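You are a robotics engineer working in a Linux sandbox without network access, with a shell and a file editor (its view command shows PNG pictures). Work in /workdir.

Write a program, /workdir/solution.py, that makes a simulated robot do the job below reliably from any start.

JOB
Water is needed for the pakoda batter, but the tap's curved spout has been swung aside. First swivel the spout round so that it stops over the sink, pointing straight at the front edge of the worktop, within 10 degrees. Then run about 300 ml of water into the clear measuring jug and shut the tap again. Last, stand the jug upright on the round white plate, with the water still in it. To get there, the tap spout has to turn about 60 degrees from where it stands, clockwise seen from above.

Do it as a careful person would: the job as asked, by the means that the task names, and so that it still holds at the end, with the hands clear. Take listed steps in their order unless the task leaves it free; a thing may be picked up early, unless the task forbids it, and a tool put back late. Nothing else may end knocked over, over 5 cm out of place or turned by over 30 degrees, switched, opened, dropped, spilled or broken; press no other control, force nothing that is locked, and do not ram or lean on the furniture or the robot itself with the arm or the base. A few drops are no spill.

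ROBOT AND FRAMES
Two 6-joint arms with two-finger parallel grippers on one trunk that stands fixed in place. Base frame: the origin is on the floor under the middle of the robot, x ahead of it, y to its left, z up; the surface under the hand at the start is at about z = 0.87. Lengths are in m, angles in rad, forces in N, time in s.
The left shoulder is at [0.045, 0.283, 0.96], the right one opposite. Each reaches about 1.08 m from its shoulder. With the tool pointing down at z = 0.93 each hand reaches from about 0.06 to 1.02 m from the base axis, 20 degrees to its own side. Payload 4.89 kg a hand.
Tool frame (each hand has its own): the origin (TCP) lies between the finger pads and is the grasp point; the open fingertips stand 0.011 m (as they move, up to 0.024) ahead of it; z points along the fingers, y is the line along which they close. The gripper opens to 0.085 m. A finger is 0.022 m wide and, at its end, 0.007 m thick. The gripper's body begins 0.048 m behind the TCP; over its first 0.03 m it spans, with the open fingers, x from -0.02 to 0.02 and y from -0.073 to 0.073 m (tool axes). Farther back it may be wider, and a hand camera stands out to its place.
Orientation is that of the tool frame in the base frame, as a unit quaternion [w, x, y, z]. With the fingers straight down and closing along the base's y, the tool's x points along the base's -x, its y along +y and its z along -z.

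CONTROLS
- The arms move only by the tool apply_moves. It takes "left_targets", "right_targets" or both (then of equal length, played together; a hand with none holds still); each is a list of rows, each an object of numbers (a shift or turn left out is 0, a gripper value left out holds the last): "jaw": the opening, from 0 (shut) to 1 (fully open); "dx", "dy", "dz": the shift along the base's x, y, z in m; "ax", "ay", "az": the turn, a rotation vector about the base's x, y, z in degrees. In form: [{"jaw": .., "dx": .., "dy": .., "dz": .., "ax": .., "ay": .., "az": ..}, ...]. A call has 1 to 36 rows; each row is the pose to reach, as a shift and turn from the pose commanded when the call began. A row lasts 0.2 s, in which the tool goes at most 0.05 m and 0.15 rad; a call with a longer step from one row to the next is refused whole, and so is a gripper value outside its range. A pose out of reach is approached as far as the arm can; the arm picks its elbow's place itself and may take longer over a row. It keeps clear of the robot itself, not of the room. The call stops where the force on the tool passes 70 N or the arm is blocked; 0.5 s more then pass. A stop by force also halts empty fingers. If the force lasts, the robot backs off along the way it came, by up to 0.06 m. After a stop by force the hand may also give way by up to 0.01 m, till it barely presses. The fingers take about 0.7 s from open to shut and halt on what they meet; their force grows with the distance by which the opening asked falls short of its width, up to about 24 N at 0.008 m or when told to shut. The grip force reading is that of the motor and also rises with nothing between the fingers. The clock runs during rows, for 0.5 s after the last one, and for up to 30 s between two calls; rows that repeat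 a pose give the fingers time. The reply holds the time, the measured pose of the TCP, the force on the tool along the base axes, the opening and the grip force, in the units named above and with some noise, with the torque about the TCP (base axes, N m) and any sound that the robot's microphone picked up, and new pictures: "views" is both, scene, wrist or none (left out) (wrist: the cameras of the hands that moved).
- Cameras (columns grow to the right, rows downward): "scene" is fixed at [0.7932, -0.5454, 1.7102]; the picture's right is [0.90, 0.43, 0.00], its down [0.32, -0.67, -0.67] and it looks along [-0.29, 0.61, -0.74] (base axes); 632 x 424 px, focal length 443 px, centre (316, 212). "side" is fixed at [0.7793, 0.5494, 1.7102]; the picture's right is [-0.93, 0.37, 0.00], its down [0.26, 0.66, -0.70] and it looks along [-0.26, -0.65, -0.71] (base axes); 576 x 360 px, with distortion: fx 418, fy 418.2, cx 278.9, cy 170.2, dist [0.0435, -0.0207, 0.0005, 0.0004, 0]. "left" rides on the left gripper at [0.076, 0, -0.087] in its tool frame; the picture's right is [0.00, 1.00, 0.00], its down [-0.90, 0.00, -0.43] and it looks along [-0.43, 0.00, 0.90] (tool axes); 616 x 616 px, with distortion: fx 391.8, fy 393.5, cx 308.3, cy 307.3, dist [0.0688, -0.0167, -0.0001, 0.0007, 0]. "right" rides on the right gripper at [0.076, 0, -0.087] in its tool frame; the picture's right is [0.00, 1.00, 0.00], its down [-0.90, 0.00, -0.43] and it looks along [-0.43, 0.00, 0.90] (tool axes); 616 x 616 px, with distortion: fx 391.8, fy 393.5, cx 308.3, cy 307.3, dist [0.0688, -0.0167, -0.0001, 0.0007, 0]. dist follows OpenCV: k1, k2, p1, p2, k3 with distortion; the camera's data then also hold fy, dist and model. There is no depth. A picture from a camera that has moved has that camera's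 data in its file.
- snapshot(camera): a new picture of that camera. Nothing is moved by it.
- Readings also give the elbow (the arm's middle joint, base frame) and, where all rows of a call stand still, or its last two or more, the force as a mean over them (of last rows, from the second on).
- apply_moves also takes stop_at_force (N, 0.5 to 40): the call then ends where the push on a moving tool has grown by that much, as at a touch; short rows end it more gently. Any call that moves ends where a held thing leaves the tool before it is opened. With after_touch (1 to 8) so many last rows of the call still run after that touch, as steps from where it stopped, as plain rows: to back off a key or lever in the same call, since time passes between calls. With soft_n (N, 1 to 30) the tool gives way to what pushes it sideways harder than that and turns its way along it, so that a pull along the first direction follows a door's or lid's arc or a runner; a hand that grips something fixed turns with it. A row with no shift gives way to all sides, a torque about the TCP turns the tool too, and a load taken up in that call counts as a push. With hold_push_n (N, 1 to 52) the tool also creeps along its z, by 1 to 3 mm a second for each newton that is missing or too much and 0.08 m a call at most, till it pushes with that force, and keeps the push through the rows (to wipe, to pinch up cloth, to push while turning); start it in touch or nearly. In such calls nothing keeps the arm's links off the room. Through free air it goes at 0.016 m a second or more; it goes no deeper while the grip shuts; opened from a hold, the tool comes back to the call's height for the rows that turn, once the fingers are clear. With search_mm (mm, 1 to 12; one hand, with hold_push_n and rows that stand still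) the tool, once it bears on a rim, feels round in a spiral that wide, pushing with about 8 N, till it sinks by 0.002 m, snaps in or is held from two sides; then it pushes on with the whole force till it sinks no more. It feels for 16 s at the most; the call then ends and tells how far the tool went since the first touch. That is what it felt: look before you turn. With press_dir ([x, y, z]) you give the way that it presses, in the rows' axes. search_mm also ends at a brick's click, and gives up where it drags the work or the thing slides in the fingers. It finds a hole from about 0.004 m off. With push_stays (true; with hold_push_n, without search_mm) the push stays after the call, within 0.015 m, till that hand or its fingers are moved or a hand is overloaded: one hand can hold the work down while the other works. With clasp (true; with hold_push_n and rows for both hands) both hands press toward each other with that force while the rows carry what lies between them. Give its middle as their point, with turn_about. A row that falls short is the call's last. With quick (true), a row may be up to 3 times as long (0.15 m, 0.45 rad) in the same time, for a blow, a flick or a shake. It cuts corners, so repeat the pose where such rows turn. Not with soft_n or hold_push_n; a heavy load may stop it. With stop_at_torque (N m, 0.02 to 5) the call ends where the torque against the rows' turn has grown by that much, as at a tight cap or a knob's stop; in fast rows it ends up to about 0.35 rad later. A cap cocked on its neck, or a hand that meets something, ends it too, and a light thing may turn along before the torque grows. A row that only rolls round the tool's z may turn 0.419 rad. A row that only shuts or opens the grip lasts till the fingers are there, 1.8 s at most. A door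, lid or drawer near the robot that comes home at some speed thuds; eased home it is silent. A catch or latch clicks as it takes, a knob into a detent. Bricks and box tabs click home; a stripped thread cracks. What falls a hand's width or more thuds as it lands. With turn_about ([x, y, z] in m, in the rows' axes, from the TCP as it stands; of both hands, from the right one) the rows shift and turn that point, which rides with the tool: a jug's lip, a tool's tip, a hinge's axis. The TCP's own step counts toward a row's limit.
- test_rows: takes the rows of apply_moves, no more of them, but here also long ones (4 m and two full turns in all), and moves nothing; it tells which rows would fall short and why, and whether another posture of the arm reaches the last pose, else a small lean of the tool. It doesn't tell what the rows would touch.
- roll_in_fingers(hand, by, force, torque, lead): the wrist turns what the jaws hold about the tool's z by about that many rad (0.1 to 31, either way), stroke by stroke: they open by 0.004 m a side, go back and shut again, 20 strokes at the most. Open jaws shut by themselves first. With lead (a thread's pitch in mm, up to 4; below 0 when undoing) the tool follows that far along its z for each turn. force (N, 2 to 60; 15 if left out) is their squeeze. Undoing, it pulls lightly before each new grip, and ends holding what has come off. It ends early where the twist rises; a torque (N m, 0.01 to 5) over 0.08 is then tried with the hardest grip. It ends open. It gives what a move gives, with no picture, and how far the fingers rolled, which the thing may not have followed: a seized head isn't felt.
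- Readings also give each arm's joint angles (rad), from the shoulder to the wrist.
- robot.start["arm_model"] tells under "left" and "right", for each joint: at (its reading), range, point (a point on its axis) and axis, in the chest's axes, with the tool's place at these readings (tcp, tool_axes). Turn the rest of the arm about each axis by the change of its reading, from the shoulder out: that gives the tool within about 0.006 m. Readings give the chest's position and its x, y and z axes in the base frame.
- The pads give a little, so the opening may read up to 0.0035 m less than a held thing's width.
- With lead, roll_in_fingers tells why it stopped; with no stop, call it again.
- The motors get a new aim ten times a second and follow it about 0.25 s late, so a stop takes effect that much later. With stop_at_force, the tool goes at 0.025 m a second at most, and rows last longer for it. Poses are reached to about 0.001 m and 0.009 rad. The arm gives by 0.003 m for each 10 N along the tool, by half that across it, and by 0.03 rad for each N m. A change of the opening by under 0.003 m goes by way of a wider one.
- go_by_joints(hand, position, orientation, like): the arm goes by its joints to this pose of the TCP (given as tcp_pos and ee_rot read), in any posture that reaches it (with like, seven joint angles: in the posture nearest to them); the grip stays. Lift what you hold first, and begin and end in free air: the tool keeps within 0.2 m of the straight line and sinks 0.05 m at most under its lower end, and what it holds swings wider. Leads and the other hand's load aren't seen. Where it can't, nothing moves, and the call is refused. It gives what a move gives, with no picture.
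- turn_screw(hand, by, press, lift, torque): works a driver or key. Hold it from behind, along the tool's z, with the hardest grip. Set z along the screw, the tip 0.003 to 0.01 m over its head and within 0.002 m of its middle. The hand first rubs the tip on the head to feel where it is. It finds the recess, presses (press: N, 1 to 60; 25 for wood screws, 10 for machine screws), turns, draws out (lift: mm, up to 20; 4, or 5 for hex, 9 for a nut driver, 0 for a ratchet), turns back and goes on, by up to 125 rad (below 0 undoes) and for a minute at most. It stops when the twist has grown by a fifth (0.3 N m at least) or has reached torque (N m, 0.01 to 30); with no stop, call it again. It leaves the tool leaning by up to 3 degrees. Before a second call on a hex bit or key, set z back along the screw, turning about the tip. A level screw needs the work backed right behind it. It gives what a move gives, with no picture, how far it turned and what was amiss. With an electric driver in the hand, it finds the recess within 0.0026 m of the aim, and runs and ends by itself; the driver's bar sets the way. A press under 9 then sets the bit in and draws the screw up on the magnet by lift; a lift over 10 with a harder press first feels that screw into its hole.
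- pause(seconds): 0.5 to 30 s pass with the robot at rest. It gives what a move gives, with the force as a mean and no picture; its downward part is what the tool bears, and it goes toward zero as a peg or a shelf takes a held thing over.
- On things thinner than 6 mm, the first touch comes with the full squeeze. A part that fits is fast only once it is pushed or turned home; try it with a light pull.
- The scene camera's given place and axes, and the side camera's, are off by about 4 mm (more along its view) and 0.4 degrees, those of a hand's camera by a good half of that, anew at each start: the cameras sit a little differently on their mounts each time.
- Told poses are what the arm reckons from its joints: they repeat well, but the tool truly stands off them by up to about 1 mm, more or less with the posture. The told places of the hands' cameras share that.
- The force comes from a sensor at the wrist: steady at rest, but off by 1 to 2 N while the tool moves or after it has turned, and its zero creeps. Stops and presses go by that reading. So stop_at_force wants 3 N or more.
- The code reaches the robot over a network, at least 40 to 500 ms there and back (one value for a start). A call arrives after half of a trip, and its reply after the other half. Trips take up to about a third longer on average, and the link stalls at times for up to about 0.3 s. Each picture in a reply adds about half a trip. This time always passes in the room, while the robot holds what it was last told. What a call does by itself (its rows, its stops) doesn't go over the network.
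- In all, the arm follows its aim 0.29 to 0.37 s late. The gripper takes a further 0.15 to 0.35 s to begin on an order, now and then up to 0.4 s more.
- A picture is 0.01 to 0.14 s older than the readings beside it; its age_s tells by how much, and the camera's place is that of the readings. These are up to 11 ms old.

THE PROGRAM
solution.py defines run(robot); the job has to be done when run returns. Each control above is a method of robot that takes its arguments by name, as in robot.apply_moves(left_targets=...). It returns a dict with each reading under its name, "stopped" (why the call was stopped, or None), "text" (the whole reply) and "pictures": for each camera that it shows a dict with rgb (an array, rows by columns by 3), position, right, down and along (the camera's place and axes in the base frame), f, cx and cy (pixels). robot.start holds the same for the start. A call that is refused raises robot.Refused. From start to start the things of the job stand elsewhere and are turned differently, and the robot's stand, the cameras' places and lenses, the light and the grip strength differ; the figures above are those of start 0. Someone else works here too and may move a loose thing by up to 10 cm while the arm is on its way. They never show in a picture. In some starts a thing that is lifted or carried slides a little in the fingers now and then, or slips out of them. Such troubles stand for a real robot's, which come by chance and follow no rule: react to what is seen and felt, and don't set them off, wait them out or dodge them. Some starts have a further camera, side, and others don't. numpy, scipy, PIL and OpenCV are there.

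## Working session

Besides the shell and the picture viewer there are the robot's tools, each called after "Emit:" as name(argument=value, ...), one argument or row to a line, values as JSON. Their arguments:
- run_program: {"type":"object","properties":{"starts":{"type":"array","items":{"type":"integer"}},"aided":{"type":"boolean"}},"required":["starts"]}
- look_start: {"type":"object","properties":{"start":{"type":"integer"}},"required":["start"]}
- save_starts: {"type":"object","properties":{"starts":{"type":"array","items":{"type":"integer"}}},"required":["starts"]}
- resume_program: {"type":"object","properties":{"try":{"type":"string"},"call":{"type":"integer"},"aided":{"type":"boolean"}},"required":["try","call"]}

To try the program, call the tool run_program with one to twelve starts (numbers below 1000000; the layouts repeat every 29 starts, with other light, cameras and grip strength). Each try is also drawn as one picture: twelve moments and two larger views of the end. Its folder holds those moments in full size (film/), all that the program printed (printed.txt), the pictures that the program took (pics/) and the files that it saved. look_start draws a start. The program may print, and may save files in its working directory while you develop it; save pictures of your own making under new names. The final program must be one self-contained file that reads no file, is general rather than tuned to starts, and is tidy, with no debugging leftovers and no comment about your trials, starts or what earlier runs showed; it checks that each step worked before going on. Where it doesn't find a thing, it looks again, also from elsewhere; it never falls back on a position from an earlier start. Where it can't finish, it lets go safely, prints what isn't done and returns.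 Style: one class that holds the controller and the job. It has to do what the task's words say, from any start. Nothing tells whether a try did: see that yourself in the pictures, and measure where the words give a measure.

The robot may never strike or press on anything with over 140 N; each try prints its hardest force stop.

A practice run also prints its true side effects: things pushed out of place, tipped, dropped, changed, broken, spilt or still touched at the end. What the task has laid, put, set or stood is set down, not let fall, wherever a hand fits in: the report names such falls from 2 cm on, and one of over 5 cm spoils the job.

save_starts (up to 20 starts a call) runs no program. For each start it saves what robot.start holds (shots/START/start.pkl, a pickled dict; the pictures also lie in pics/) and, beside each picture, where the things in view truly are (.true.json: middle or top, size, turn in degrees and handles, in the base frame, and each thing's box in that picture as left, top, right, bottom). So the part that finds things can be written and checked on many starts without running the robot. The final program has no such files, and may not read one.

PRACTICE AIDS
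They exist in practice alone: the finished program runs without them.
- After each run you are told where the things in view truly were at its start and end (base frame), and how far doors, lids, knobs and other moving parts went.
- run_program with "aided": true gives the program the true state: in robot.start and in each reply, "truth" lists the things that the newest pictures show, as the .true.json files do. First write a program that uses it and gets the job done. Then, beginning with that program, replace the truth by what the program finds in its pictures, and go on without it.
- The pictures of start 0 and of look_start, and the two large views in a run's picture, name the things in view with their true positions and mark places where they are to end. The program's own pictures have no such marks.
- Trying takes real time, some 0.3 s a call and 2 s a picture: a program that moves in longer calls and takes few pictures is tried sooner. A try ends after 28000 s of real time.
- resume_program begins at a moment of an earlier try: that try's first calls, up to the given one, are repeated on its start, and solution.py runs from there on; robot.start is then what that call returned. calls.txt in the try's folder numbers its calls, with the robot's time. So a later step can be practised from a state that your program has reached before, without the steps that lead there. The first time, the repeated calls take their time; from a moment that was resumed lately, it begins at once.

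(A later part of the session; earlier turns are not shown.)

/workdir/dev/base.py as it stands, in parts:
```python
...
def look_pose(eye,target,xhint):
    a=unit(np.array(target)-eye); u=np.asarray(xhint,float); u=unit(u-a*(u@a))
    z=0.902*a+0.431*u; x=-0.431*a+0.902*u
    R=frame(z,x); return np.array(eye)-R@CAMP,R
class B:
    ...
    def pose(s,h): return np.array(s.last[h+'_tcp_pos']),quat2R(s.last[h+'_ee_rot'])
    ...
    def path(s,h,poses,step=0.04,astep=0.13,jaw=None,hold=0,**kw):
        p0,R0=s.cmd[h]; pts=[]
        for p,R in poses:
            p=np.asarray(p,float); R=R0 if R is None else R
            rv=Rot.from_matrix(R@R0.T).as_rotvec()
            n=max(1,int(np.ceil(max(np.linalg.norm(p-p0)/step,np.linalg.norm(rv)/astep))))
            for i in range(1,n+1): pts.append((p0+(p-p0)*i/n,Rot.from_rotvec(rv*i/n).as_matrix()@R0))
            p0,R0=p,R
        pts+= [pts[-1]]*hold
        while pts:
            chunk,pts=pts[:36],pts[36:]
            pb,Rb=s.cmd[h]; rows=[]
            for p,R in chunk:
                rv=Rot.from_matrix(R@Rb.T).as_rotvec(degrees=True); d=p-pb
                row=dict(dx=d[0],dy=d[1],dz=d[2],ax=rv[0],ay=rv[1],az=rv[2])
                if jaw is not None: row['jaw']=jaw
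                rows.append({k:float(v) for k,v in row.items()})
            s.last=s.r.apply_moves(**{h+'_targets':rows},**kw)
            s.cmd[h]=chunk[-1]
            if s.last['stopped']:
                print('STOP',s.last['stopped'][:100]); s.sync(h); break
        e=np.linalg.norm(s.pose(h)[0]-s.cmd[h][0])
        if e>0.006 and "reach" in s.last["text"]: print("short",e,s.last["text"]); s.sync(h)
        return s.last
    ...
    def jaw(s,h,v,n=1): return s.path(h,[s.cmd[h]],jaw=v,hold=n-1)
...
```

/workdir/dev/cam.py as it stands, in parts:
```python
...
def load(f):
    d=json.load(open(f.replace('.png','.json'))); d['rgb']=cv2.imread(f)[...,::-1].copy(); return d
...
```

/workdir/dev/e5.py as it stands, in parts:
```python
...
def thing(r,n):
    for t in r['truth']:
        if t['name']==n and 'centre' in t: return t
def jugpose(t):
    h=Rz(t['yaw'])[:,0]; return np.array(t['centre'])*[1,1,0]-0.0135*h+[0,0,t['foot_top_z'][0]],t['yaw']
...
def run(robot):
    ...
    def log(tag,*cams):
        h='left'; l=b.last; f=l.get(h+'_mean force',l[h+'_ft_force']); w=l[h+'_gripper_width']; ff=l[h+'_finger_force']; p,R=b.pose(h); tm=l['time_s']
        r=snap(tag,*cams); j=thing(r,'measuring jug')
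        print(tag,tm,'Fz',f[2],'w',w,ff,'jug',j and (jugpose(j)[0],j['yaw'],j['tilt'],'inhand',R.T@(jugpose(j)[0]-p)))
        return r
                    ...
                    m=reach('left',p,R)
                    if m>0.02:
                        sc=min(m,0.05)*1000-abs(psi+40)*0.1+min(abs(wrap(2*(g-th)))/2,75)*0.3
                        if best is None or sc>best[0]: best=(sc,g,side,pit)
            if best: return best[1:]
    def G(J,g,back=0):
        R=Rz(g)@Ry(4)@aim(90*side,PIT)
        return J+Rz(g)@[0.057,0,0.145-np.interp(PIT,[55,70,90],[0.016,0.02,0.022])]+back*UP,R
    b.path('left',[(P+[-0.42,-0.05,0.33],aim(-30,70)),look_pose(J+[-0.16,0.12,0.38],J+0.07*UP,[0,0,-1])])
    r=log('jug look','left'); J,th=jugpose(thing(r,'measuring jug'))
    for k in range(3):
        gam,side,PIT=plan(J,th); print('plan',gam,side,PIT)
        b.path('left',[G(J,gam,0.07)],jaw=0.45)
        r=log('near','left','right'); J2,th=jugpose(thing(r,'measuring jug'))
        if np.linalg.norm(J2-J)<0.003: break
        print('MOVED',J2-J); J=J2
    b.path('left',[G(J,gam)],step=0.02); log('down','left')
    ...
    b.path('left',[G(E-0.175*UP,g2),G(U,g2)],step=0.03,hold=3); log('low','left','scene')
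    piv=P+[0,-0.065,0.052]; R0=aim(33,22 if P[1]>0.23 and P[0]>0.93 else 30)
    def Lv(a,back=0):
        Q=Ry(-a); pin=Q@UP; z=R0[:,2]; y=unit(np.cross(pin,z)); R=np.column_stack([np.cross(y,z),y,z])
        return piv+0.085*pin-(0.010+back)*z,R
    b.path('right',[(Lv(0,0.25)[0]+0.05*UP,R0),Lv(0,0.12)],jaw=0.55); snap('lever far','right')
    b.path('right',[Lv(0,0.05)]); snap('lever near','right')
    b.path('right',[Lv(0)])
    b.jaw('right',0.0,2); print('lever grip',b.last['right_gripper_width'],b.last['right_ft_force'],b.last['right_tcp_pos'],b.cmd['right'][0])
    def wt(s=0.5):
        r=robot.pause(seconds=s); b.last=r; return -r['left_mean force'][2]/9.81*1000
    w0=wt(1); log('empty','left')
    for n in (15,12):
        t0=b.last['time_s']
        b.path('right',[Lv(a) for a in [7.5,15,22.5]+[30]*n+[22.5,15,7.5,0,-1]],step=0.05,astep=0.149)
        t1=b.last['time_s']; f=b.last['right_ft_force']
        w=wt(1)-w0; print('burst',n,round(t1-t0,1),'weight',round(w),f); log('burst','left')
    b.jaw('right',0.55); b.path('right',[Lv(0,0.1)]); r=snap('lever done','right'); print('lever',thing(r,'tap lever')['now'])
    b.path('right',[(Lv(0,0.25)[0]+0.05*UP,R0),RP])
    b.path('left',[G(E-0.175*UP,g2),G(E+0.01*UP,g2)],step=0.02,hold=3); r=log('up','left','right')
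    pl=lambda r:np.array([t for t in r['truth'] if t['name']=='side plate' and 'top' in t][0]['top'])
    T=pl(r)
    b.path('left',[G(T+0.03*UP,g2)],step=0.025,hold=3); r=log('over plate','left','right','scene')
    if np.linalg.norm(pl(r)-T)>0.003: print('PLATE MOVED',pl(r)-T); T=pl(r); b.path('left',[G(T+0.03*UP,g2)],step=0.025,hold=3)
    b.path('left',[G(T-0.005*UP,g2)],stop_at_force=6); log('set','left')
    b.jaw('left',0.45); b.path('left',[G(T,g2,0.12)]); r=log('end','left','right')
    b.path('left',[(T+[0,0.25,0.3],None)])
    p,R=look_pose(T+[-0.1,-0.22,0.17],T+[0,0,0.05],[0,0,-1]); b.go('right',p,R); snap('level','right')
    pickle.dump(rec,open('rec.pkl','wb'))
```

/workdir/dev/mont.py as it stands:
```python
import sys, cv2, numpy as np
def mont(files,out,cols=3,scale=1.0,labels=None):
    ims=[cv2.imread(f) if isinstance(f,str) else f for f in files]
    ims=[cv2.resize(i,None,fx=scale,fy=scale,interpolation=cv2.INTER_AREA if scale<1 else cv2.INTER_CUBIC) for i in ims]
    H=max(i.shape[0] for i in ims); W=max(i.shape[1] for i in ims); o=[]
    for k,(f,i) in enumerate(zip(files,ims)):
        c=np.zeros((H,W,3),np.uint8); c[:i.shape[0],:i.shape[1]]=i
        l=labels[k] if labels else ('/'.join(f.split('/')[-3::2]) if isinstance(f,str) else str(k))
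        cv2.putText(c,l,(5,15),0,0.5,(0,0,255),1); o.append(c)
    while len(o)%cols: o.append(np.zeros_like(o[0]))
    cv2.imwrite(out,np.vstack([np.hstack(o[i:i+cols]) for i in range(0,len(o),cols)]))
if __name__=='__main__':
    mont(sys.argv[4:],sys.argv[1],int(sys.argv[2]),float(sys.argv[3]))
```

Emit:
run_program(
  starts=[2,6],
  aided=true,
)

```text
start 2: the program ran to its end; ended at 111 s after 66 calls; force stops 0; side effects: none; picture: runs/007_start2/film.png
truly, at the start (base frame, m): tap spout middle [0.921, 0.088, 1.142], turned to 60.0 degrees (shut 0.0, open 60.0); measuring jug middle [0.793, -0.197, 0.942], turned -102.0 degrees; side plate top [0.55, -0.21, 0.876], turned -90.0 degrees
truly, at the end (base frame, m): tap spout middle [0.882, 0.156, 1.142], turned to -0.2 degrees (shut 0.0, open 60.0); measuring jug middle [0.55, -0.247, 0.949], turned -96.0 degrees; side plate top [0.55, -0.21, 0.876], turned -90.0 degrees; side plate middle [0.55, -0.21, 0.88], turned -90.0 degrees; kitchen scale tare button middle [0.884, -0.495, 0.889], slid to -0.0 (shut 0.0, open 0.002)
truly, parts that move: tap spout turns from 0 (shut) to 60 (open) degrees: 60 at the start, -0.2 to 60 on the way, -0.2 at the end; tap lever turns from 0 (shut) to 40 (open) degrees: 0 at the start, 0 to 2.6 on the way, 2.4 at the end; kitchen scale tare button slides from 0 (shut) to 2 (open) mm: -0 at the start, -0 to -0 on the way, -0 at the end
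 0.874, 0.095]
right_ft_force: [1.3, -2.3, 0.5]
right_ft_torque: [0.29, 0.14, 0.12]
right_gripper_width: 0.0851
right_finger_force: 0.2
right_joint angles: [-0.74, -0.459, 0.0, 1.756, 1.248, 1.15, -1.681]
right_elbow: [-0.0741, -0.2879, 1.341]
left joints allow a turn about the tool's z of: [2.793, -3.142]
chest position: [0.0001, 0.0001, 0.9599]
chest axes: [[1.0, -0.0001, 0.0001], [0.0001, 1.0, 0.0], [-0.0001, 0.0, 1.0]]
jug look 29.9 Fz 1.5 w 0.0851 0.1 jug (array([ 0.7958, -0.1838,  0.87  ]), -102.0, 0, 'inhand', array([-0.0781, -0.0019,  0.3166]))
plan 185 1 70
near 32.8 Fz 1.1 w 0.0381 0.0 jug (array([ 0.7958, -0.1838,  0.87  ]), -102.0, 0, 'inhand', array([0.0673, 0.0434, 0.1875]))
down 35.4 Fz 1.0 w 0.0381 0.0 jug (array([ 0.7958, -0.1838,  0.87  ]), -102.0, 0, 'inhand', array([0.0438, 0.0479, 0.1219]))
gripped 37.7 Fz 1.47 w 0.0059 42.4 jug (array([ 0.7957, -0.188 ,  0.869 ]), -106.0, 1, 'inhand', array([0.04  , 0.0479, 0.1235]))
lifted 40.1 Fz -0.66 w 0.0059 43.2 jug (array([ 0.7947, -0.188 ,  0.899 ]), -106.0, 1, 'inhand', array([0.0399, 0.0471, 0.1231]))
entry 44.1 Fz -0.83 w 0.0052 42.0 jug (array([0.6803, 0.0853, 0.893 ]), -100.0, 5, 'inhand', array([0.0376, 0.0465, 0.1309]))
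low 48.0 Fz -0.74 w 0.0048 41.1 jug (array([0.7501, 0.1393, 0.714 ]), -99.0, 7, 'inhand', array([0.0363, 0.0471, 0.1351]))
lever grip 0.0118 [-0.5, -1.4, 0.1] [0.9519, 0.0849, 1.0123] [0.9527 0.0853 1.012 ]
empty 62.0 Fz -0.8 w 0.0048 41.4 jug (array([0.7501, 0.1393, 0.714 ]), -99.0, 7, 'inhand', array([0.0363, 0.0472, 0.1351]))
burst 15 6.3 weight 201 [-10.4, -2.1, 0.4]
burst 70.1 Fz -2.77 w 0.0048 41.6 jug (array([0.7491, 0.1383, 0.713 ]), -99.0, 7, 'inhand', array([0.0356, 0.0465, 0.1357]))
burst 12 5.8 weight 385 [-9.9, -1.4, 0.2]
burst 77.6 Fz -4.58 w 0.0048 42.2 jug (array([0.7491, 0.1383, 0.713 ]), -99.0, 7, 'inhand', array([0.0354, 0.047 , 0.1348]))
lever 2.4
up 92.3 Fz -4.78 w 0.0048 41.6 jug (array([0.6787, 0.0805, 0.89  ]), -93.0, 12, 'inhand', array([0.0366, 0.0435, 0.1437]))
over plate 97.7 Fz -5.01 w 0.0037 40.3 jug (array([ 0.5527, -0.2265,  0.881 ]), -93.0, 14, 'inhand', array([0.036 , 0.0463, 0.1497]))
STOP stopped in row 1 (left hand): the force on the tool changed by as much as was asked; the commanded p
set 101.0 Fz -4.9 w 0.0037 40.4 jug (array([ 0.5527, -0.2275,  0.867 ]), -93.0, 14, 'inhand', array([0.0355, 0.0458, 0.1504]))
end 104.8 Fz -0.4 w 0.0381 0.0 jug (array([ 0.5506, -0.2356,  0.874 ]), -97.0, 3, 'inhand', array([0.0605, 0.0364, 0.2439]))

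start 6: the program ran to its end; ended at 99 s after 69 calls; force stops 0; side effects: none; picture: runs/007_start6/film.png
truly, at the start (base frame, m): tap spout middle [0.921, 0.188, 1.142], turned to 60.0 degrees (shut 0.0, open 60.0); measuring jug middle [0.763, -0.096, 0.942], turned 165.0 degrees; side plate top [0.533, -0.091, 0.876], turned -94.0 degrees
truly, at the end (base frame, m): tap spout middle [0.882, 0.255, 1.142], turned to 0.1 degrees (shut 0.0, open 60.0); measuring jug middle [0.521, -0.097, 0.949], turned -146.0 degrees; side plate top [0.533, -0.091, 0.876], turned -94.0 degrees; side plate middle [0.533, -0.091, 0.88], turned -94.0 degrees
truly, parts that move: tap spout turns from 0 (shut) to 60 (open) degrees: 60 at the start, 0.1 to 60 on the way, 0.1 at the end; tap lever turns from 0 (shut) to 40 (open) degrees: 0 at the start, 0 to 2 on the way, 1.9 at the end; kitchen scale tare button slides from 0 (shut) to 2 (open) mm: -0 at the start, -0 to -0 on the way, -0 at the end
before left 23.5 Fz 0.3 w 0.0852 0.0 jug (array([ 0.776 , -0.0995,  0.87  ]), 165.0, 0, 'inhand', array([-0.0889, -0.2569,  0.6411]))
jug look 27.4 Fz 2.0 w 0.0852 0.0 jug (array([ 0.776 , -0.0995,  0.87  ]), 165.0, 0, 'inhand', array([-0.0737,  0.0009,  0.3158]))
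plan 110 -1 90
near 29.9 Fz -0.4 w 0.0384 0.0 jug (array([ 0.832 , -0.1017,  0.87  ]), 164.0, 0, 'inhand', array([-0.052 , -0.0651,  0.1978]))
MOVED [ 0.0559 -0.0022  0.    ]
plan 90 -1 70
near 31.8 Fz 1.2 w 0.0384 0.0 jug (array([ 0.832 , -0.1017,  0.87  ]), 164.0, 0, 'inhand', array([ 0.0673, -0.0438,  0.1878]))
down 33.7 Fz 1.4 w 0.0384 0.1 jug (array([ 0.832 , -0.1017,  0.87  ]), 164.0, 0, 'inhand', array([ 0.0439, -0.0482,  0.1215]))
gripped 35.8 Fz 0.9 w 0.0053 30.6 jug (array([ 0.833 , -0.1005,  0.87  ]), 165.0, 1, 'inhand', array([ 0.0429, -0.0477,  0.1215]))
lifted 37.7 Fz -0.62 w 0.0053 29.8 jug (array([ 0.833 , -0.1005,  0.899 ]), 165.0, 1, 'inhand', array([ 0.0431, -0.0474,  0.122 ]))
entry 41.6 Fz -2.2 w 0.0053 30.4 jug (array([0.6802, 0.1965, 0.898 ]), -146.0, 1, 'inhand', array([ 0.0437, -0.0475,  0.1233]))
low 45.2 Fz -1.91 w 0.0053 29.6 jug (array([0.7532, 0.2705, 0.724 ]), -146.0, 1, 'inhand', array([ 0.0434, -0.0475,  0.1227]))
lever grip 0.0121 [-3.2, 2.5, -0.4] [0.9516, 0.1859, 1.0108] [0.9522 0.185  1.0107]
empty 56.5 Fz -1.94 w 0.0053 29.9 jug (array([0.7532, 0.2705, 0.724 ]), -146.0, 1, 'inhand', array([ 0.0432, -0.0472,  0.1227]))
burst 15 5.5 weight 225 [-13.0, 0.8, -0.1]
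burst 63.6 Fz -4.15 w 0.0053 30.0 jug (array([0.7522, 0.2705, 0.723 ]), -146.0, 1, 'inhand', array([ 0.0439, -0.0471,  0.1228]))
burst 12 4.9 weight 343 [-12.7, 1.2, -0.2]
burst 70.1 Fz -5.3 w 0.0053 30.6 jug (array([0.7522, 0.2705, 0.723 ]), -146.0, 1, 'inhand', array([ 0.0437, -0.0477,  0.1221]))
lever 1.9
up 83.8 Fz -5.31 w 0.0053 30.7 jug (array([0.6792, 0.1965, 0.909 ]), -146.0, 1, 'inhand', array([ 0.0431, -0.0477,  0.1222]))
over plate 88.1 Fz -5.59 w 0.0053 30.1 jug (array([ 0.5322, -0.0895,  0.905 ]), -146.0, 1, 'inhand', array([ 0.0436, -0.0469,  0.1227]))
STOP stopped in row 1 (left hand): the force on the tool changed by as much as was asked; the commanded p
set 90.8 Fz -1.7 w 0.0053 29.8 jug (array([ 0.5322, -0.0895,  0.876 ]), -146.0, 1, 'inhand', array([ 0.0437, -0.0468,  0.1222]))
end 93.9 Fz 0.2 w 0.0381 0.1 jug (array([ 0.5322, -0.0895,  0.876 ]), -146.0, 0, 'inhand', array([ 0.0844, -0.0386,  0.2334]))
```

```bash
cd /workdir; ls runs/007_start2; cat runs/007_start6/calls.txt | tr '\n' ';'; cat > dev/rv.py <<'E'
import sys,pickle; sys.path.insert(0,'/workdir/dev')
from mont import mont
def recs(d): return pickle.load(open(f'/workdir/runs/{d}/rec.pkl','rb'))
if __name__=='__main__':
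    R=recs(sys.argv[1]); tags=sys.argv[4:]
    R=[r for r in R if not tags or r['tag'] in tags or r['tag']+':'+r['cam'] in tags]
    mont([r['pic']['rgb'][...,::-1].copy() for r in R],'/workdir/v.png',int(sys.argv[2]),float(sys.argv[3]),[r['tag']+':'+r['cam'] for r in R])
E
python3 dev/rv.py 007_start2 6 0.5; python3 - <<'E'
import sys; sys.path.insert(0,'/workdir/dev')
from rv import recs
for d in ('007_start2','007_start6'):
  for r in recs(d):
    print(r['tag'],[t['now'] for t in r['truth'] if t['name']=='tap lever'],end='; ')
E
```

```text
calls.txt
film
film.png
pics
printed.txt
rec.pkl
solution.py
1 2.0 s apply_moves;2 4.6 s apply_moves;3 4.7 s snapshot;4 4.8 s snapshot;5 8.8 s apply_moves;6 8.8 s snapshot;7 10.3 s apply_moves;8 12.1 s apply_moves;9 15.4 s apply_moves;10 17.4 s apply_moves;11 18.8 s apply_moves;12 18.9 s snapshot;13 19.0 s snapshot;14 23.5 s apply_moves;15 23.6 s snapshot;16 23.7 s snapshot;17 27.4 s apply_moves;18 27.4 s snapshot;19 29.9 s apply_moves;20 30.0 s snapshot;21 30.1 s snapshot;22 31.8 s apply_moves;23 31.9 s snapshot;24 32.0 s snapshot;25 33.7 s apply_moves;26 33.8 s snapshot;27 35.8 s apply_moves;28 35.9 s snapshot;29 37.7 s apply_moves;30 37.8 s snapshot;31 41.6 s apply_moves;32 41.7 s snapshot;33 45.2 s apply_moves;34 45.2 s snapshot;35 45.4 s snapshot;36 50.2 s apply_moves;37 50.3 s snapshot;38 51.6 s apply_moves;39 51.7 s snapshot;40 53.1 s apply_moves;41 54.9 s apply_moves;42 56.5 s pause;43 56.6 s snapshot;44 62.0 s apply_moves;45 63.6 s pause;46 63.7 s snapshot;47 68.5 s apply_moves;48 70.1 s pause;49 70.2 s snapshot;50 72.7 s apply_moves;51 74.1 s apply_moves;52 74.2 s snapshot;53 79.2 s apply_moves;54 83.8 s apply_moves;55 83.9 s snapshot;56 84.0 s snapshot;57 88.1 s apply_moves;58 88.2 s snapshot;59 88.3 s snapshot;60 88.5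 s snapshot;61 90.8 s apply_moves;62 90.8 s snapshot;63 92.5 s apply_moves;64 93.9 s apply_moves;65 94.0 s snapshot;66 94.1 s snapshot;67 96.2 s apply_moves;68 98.5 s apply_moves;69 98.6 s snapshot;survey []; survey []; spout near [0.0]; spout done [0.0]; spout done [0.0]; before left []; before left []; jug look [0.0]; near [0.0]; near [0.0]; down [0.0]; gripped [0.0]; lifted [0.0]; entry [0.0]; low [0.0]; low [0.0]; lever far [0.0]; lever near [0.0]; empty [0.3]; burst [2.5]; burst [2.5]; lever done [2.4]; up [2.4]; up [2.4]; over plate []; over plate []; over plate []; set []; end []; end []; level []; survey []; survey []; spout near [0.0]; spout done [0.0]; spout done [0.0]; before left []; before left []; jug look [0.0]; near [0.0]; near [0.0]; near [0.0]; near [0.0]; down [0.0]; gripped [0.0]; lifted [0.0]; entry [0.0]; low [0.0]; low [0.0]; lever far [0.0]; lever near [0.0]; empty [0.1]; burst [1.8]; burst [1.9]; lever done [1.9]; up [1.9]; up [1.9]; over plate []; over plate []; over plate []; set []; end []; end []; level []; 
```

View /workdir/v.png

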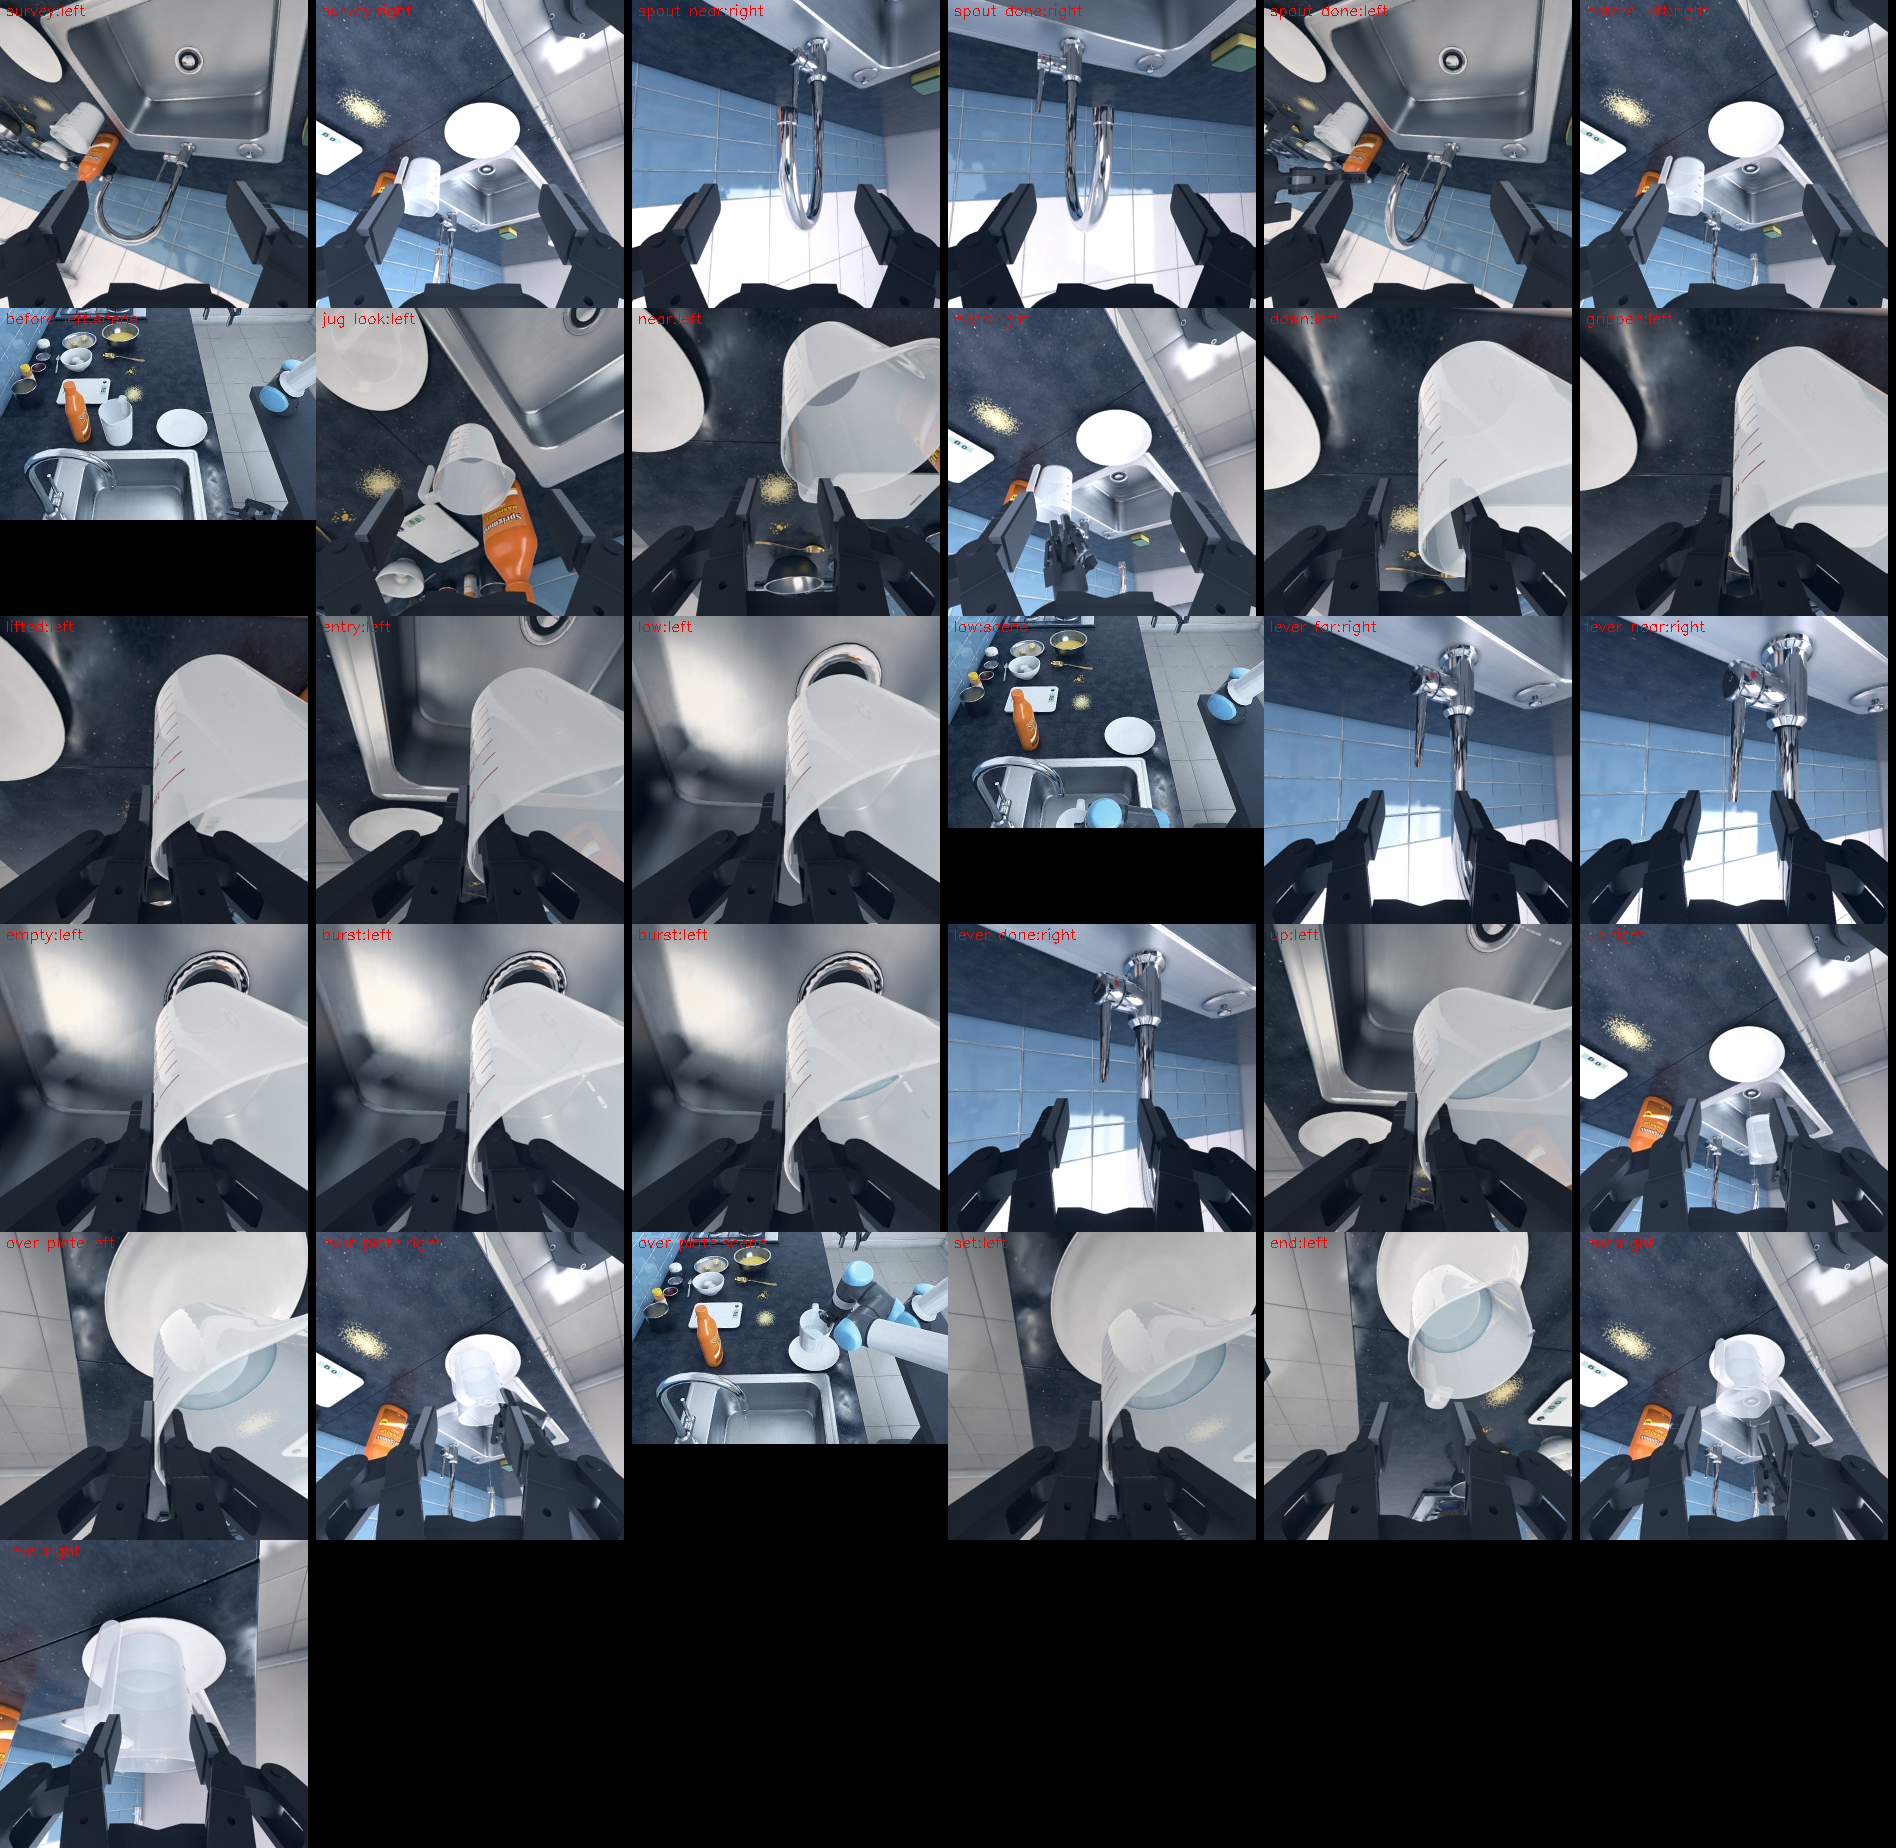

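```bash
cd /workdir; python3 - <<'E'
s=open('dev/e5.py').read()
a=s.index("    b.jaw('right',0.0,2); print('lever grip'"); e=s.index("    b.jaw('right',0.55); b.path('right',[Lv(0,0.1)])")
s=s[:a]+'''    b.jaw('right',0.018/0.085,2); f0=np.array(b.last['right_mean force']); print('lever cage',b.last['right_gripper_width'],f0)
    X=np.array([1.,0,0]); p0=Lv(0)[0]; Y=Lv(0)[1][:,1]
    b.path('right',[(p0-0.012*Y,None)],step=0.001,stop_at_force=4); sh=(b.pose('right')[0]-p0)@Y
    print('touch',sh,(b.cmd['right'][0]-p0)@Y,b.last['right_ft_force']-f0)
    def wt(s=0.5):
        r=robot.pause(seconds=s); b.last=r; return -r['left_mean force'][2]/9.81*1000
    w0=wt(1); log('empty','left')
    def Lw(a,off):
        p,R=Lv(a); return p+off*R[:,1],R
    for n in (14,11):
        t0=b.last['time_s']
        b.path('right',[Lw(a,sh+0.006) for a in [7.5,15,22.5]+[30]*n]+[Lw(a,sh) for a in [22.5,15,7.5,0,-1.2,-1.2,-1.2]],step=0.05,astep=0.149)
        t1=b.last['time_s']; f=b.last['right_mean force']-f0
        w=wt(1)-w0; r=log('burst','left'); t=thing(r,'tap lever'); print('BURST',n,round(t1-t0,1),'weight',round(w),f,t and t['now'])
    b.path('right',[Lw(-1.2,sh+0.003)])
'''+s[e:]
s=s.replace("look_pose(J+[-0.16,0.12,0.38],J+0.07*UP,[0,0,-1])","look_pose(J+[-0.19,0.14,0.36],J+0.07*UP,[0,0,-1])")
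s=s.replace("print(tag,tm,'Fz',f[2],'w',w,ff,'jug',j and (jugpose(j)[0],j['yaw'],j['tilt'],'inhand',R.T@(jugpose(j)[0]-p)))","print(tag,tm,'Fz',f[2],'w',w,ff,'jug',*((np.round(jugpose(j)[0],3),j['yaw'],j['tilt'],np.round(R.T@(jugpose(j)[0]-p),3)) if j else ()))")
s=s.replace("    pickle.dump(rec,open('rec.pkl','wb'))","    pickle.dump(rec,open('rec.pkl','wb'))\n    print(('.'*80+'\\n')*40)")
open('dev/e5.py','w').write(s)
E
sed -i 's/print("short",e,s.last\["text"\])/print("short",e,[l for l in s.last["text"].split("\\n") if "reach" in l])/' dev/base.py
sed -i "s/    print(('.'\*80+'\\\\n')\*40)//" dev/e5.py; tail -3 dev/e5.py
cat dev/base.py dev/e5.py > solution.py
```

```text
    p,R=look_pose(T+[-0.1,-0.22,0.17],T+[0,0,0.05],[0,0,-1]); b.go('right',p,R); snap('level','right')
    pickle.dump(rec,open('rec.pkl','wb'))
```

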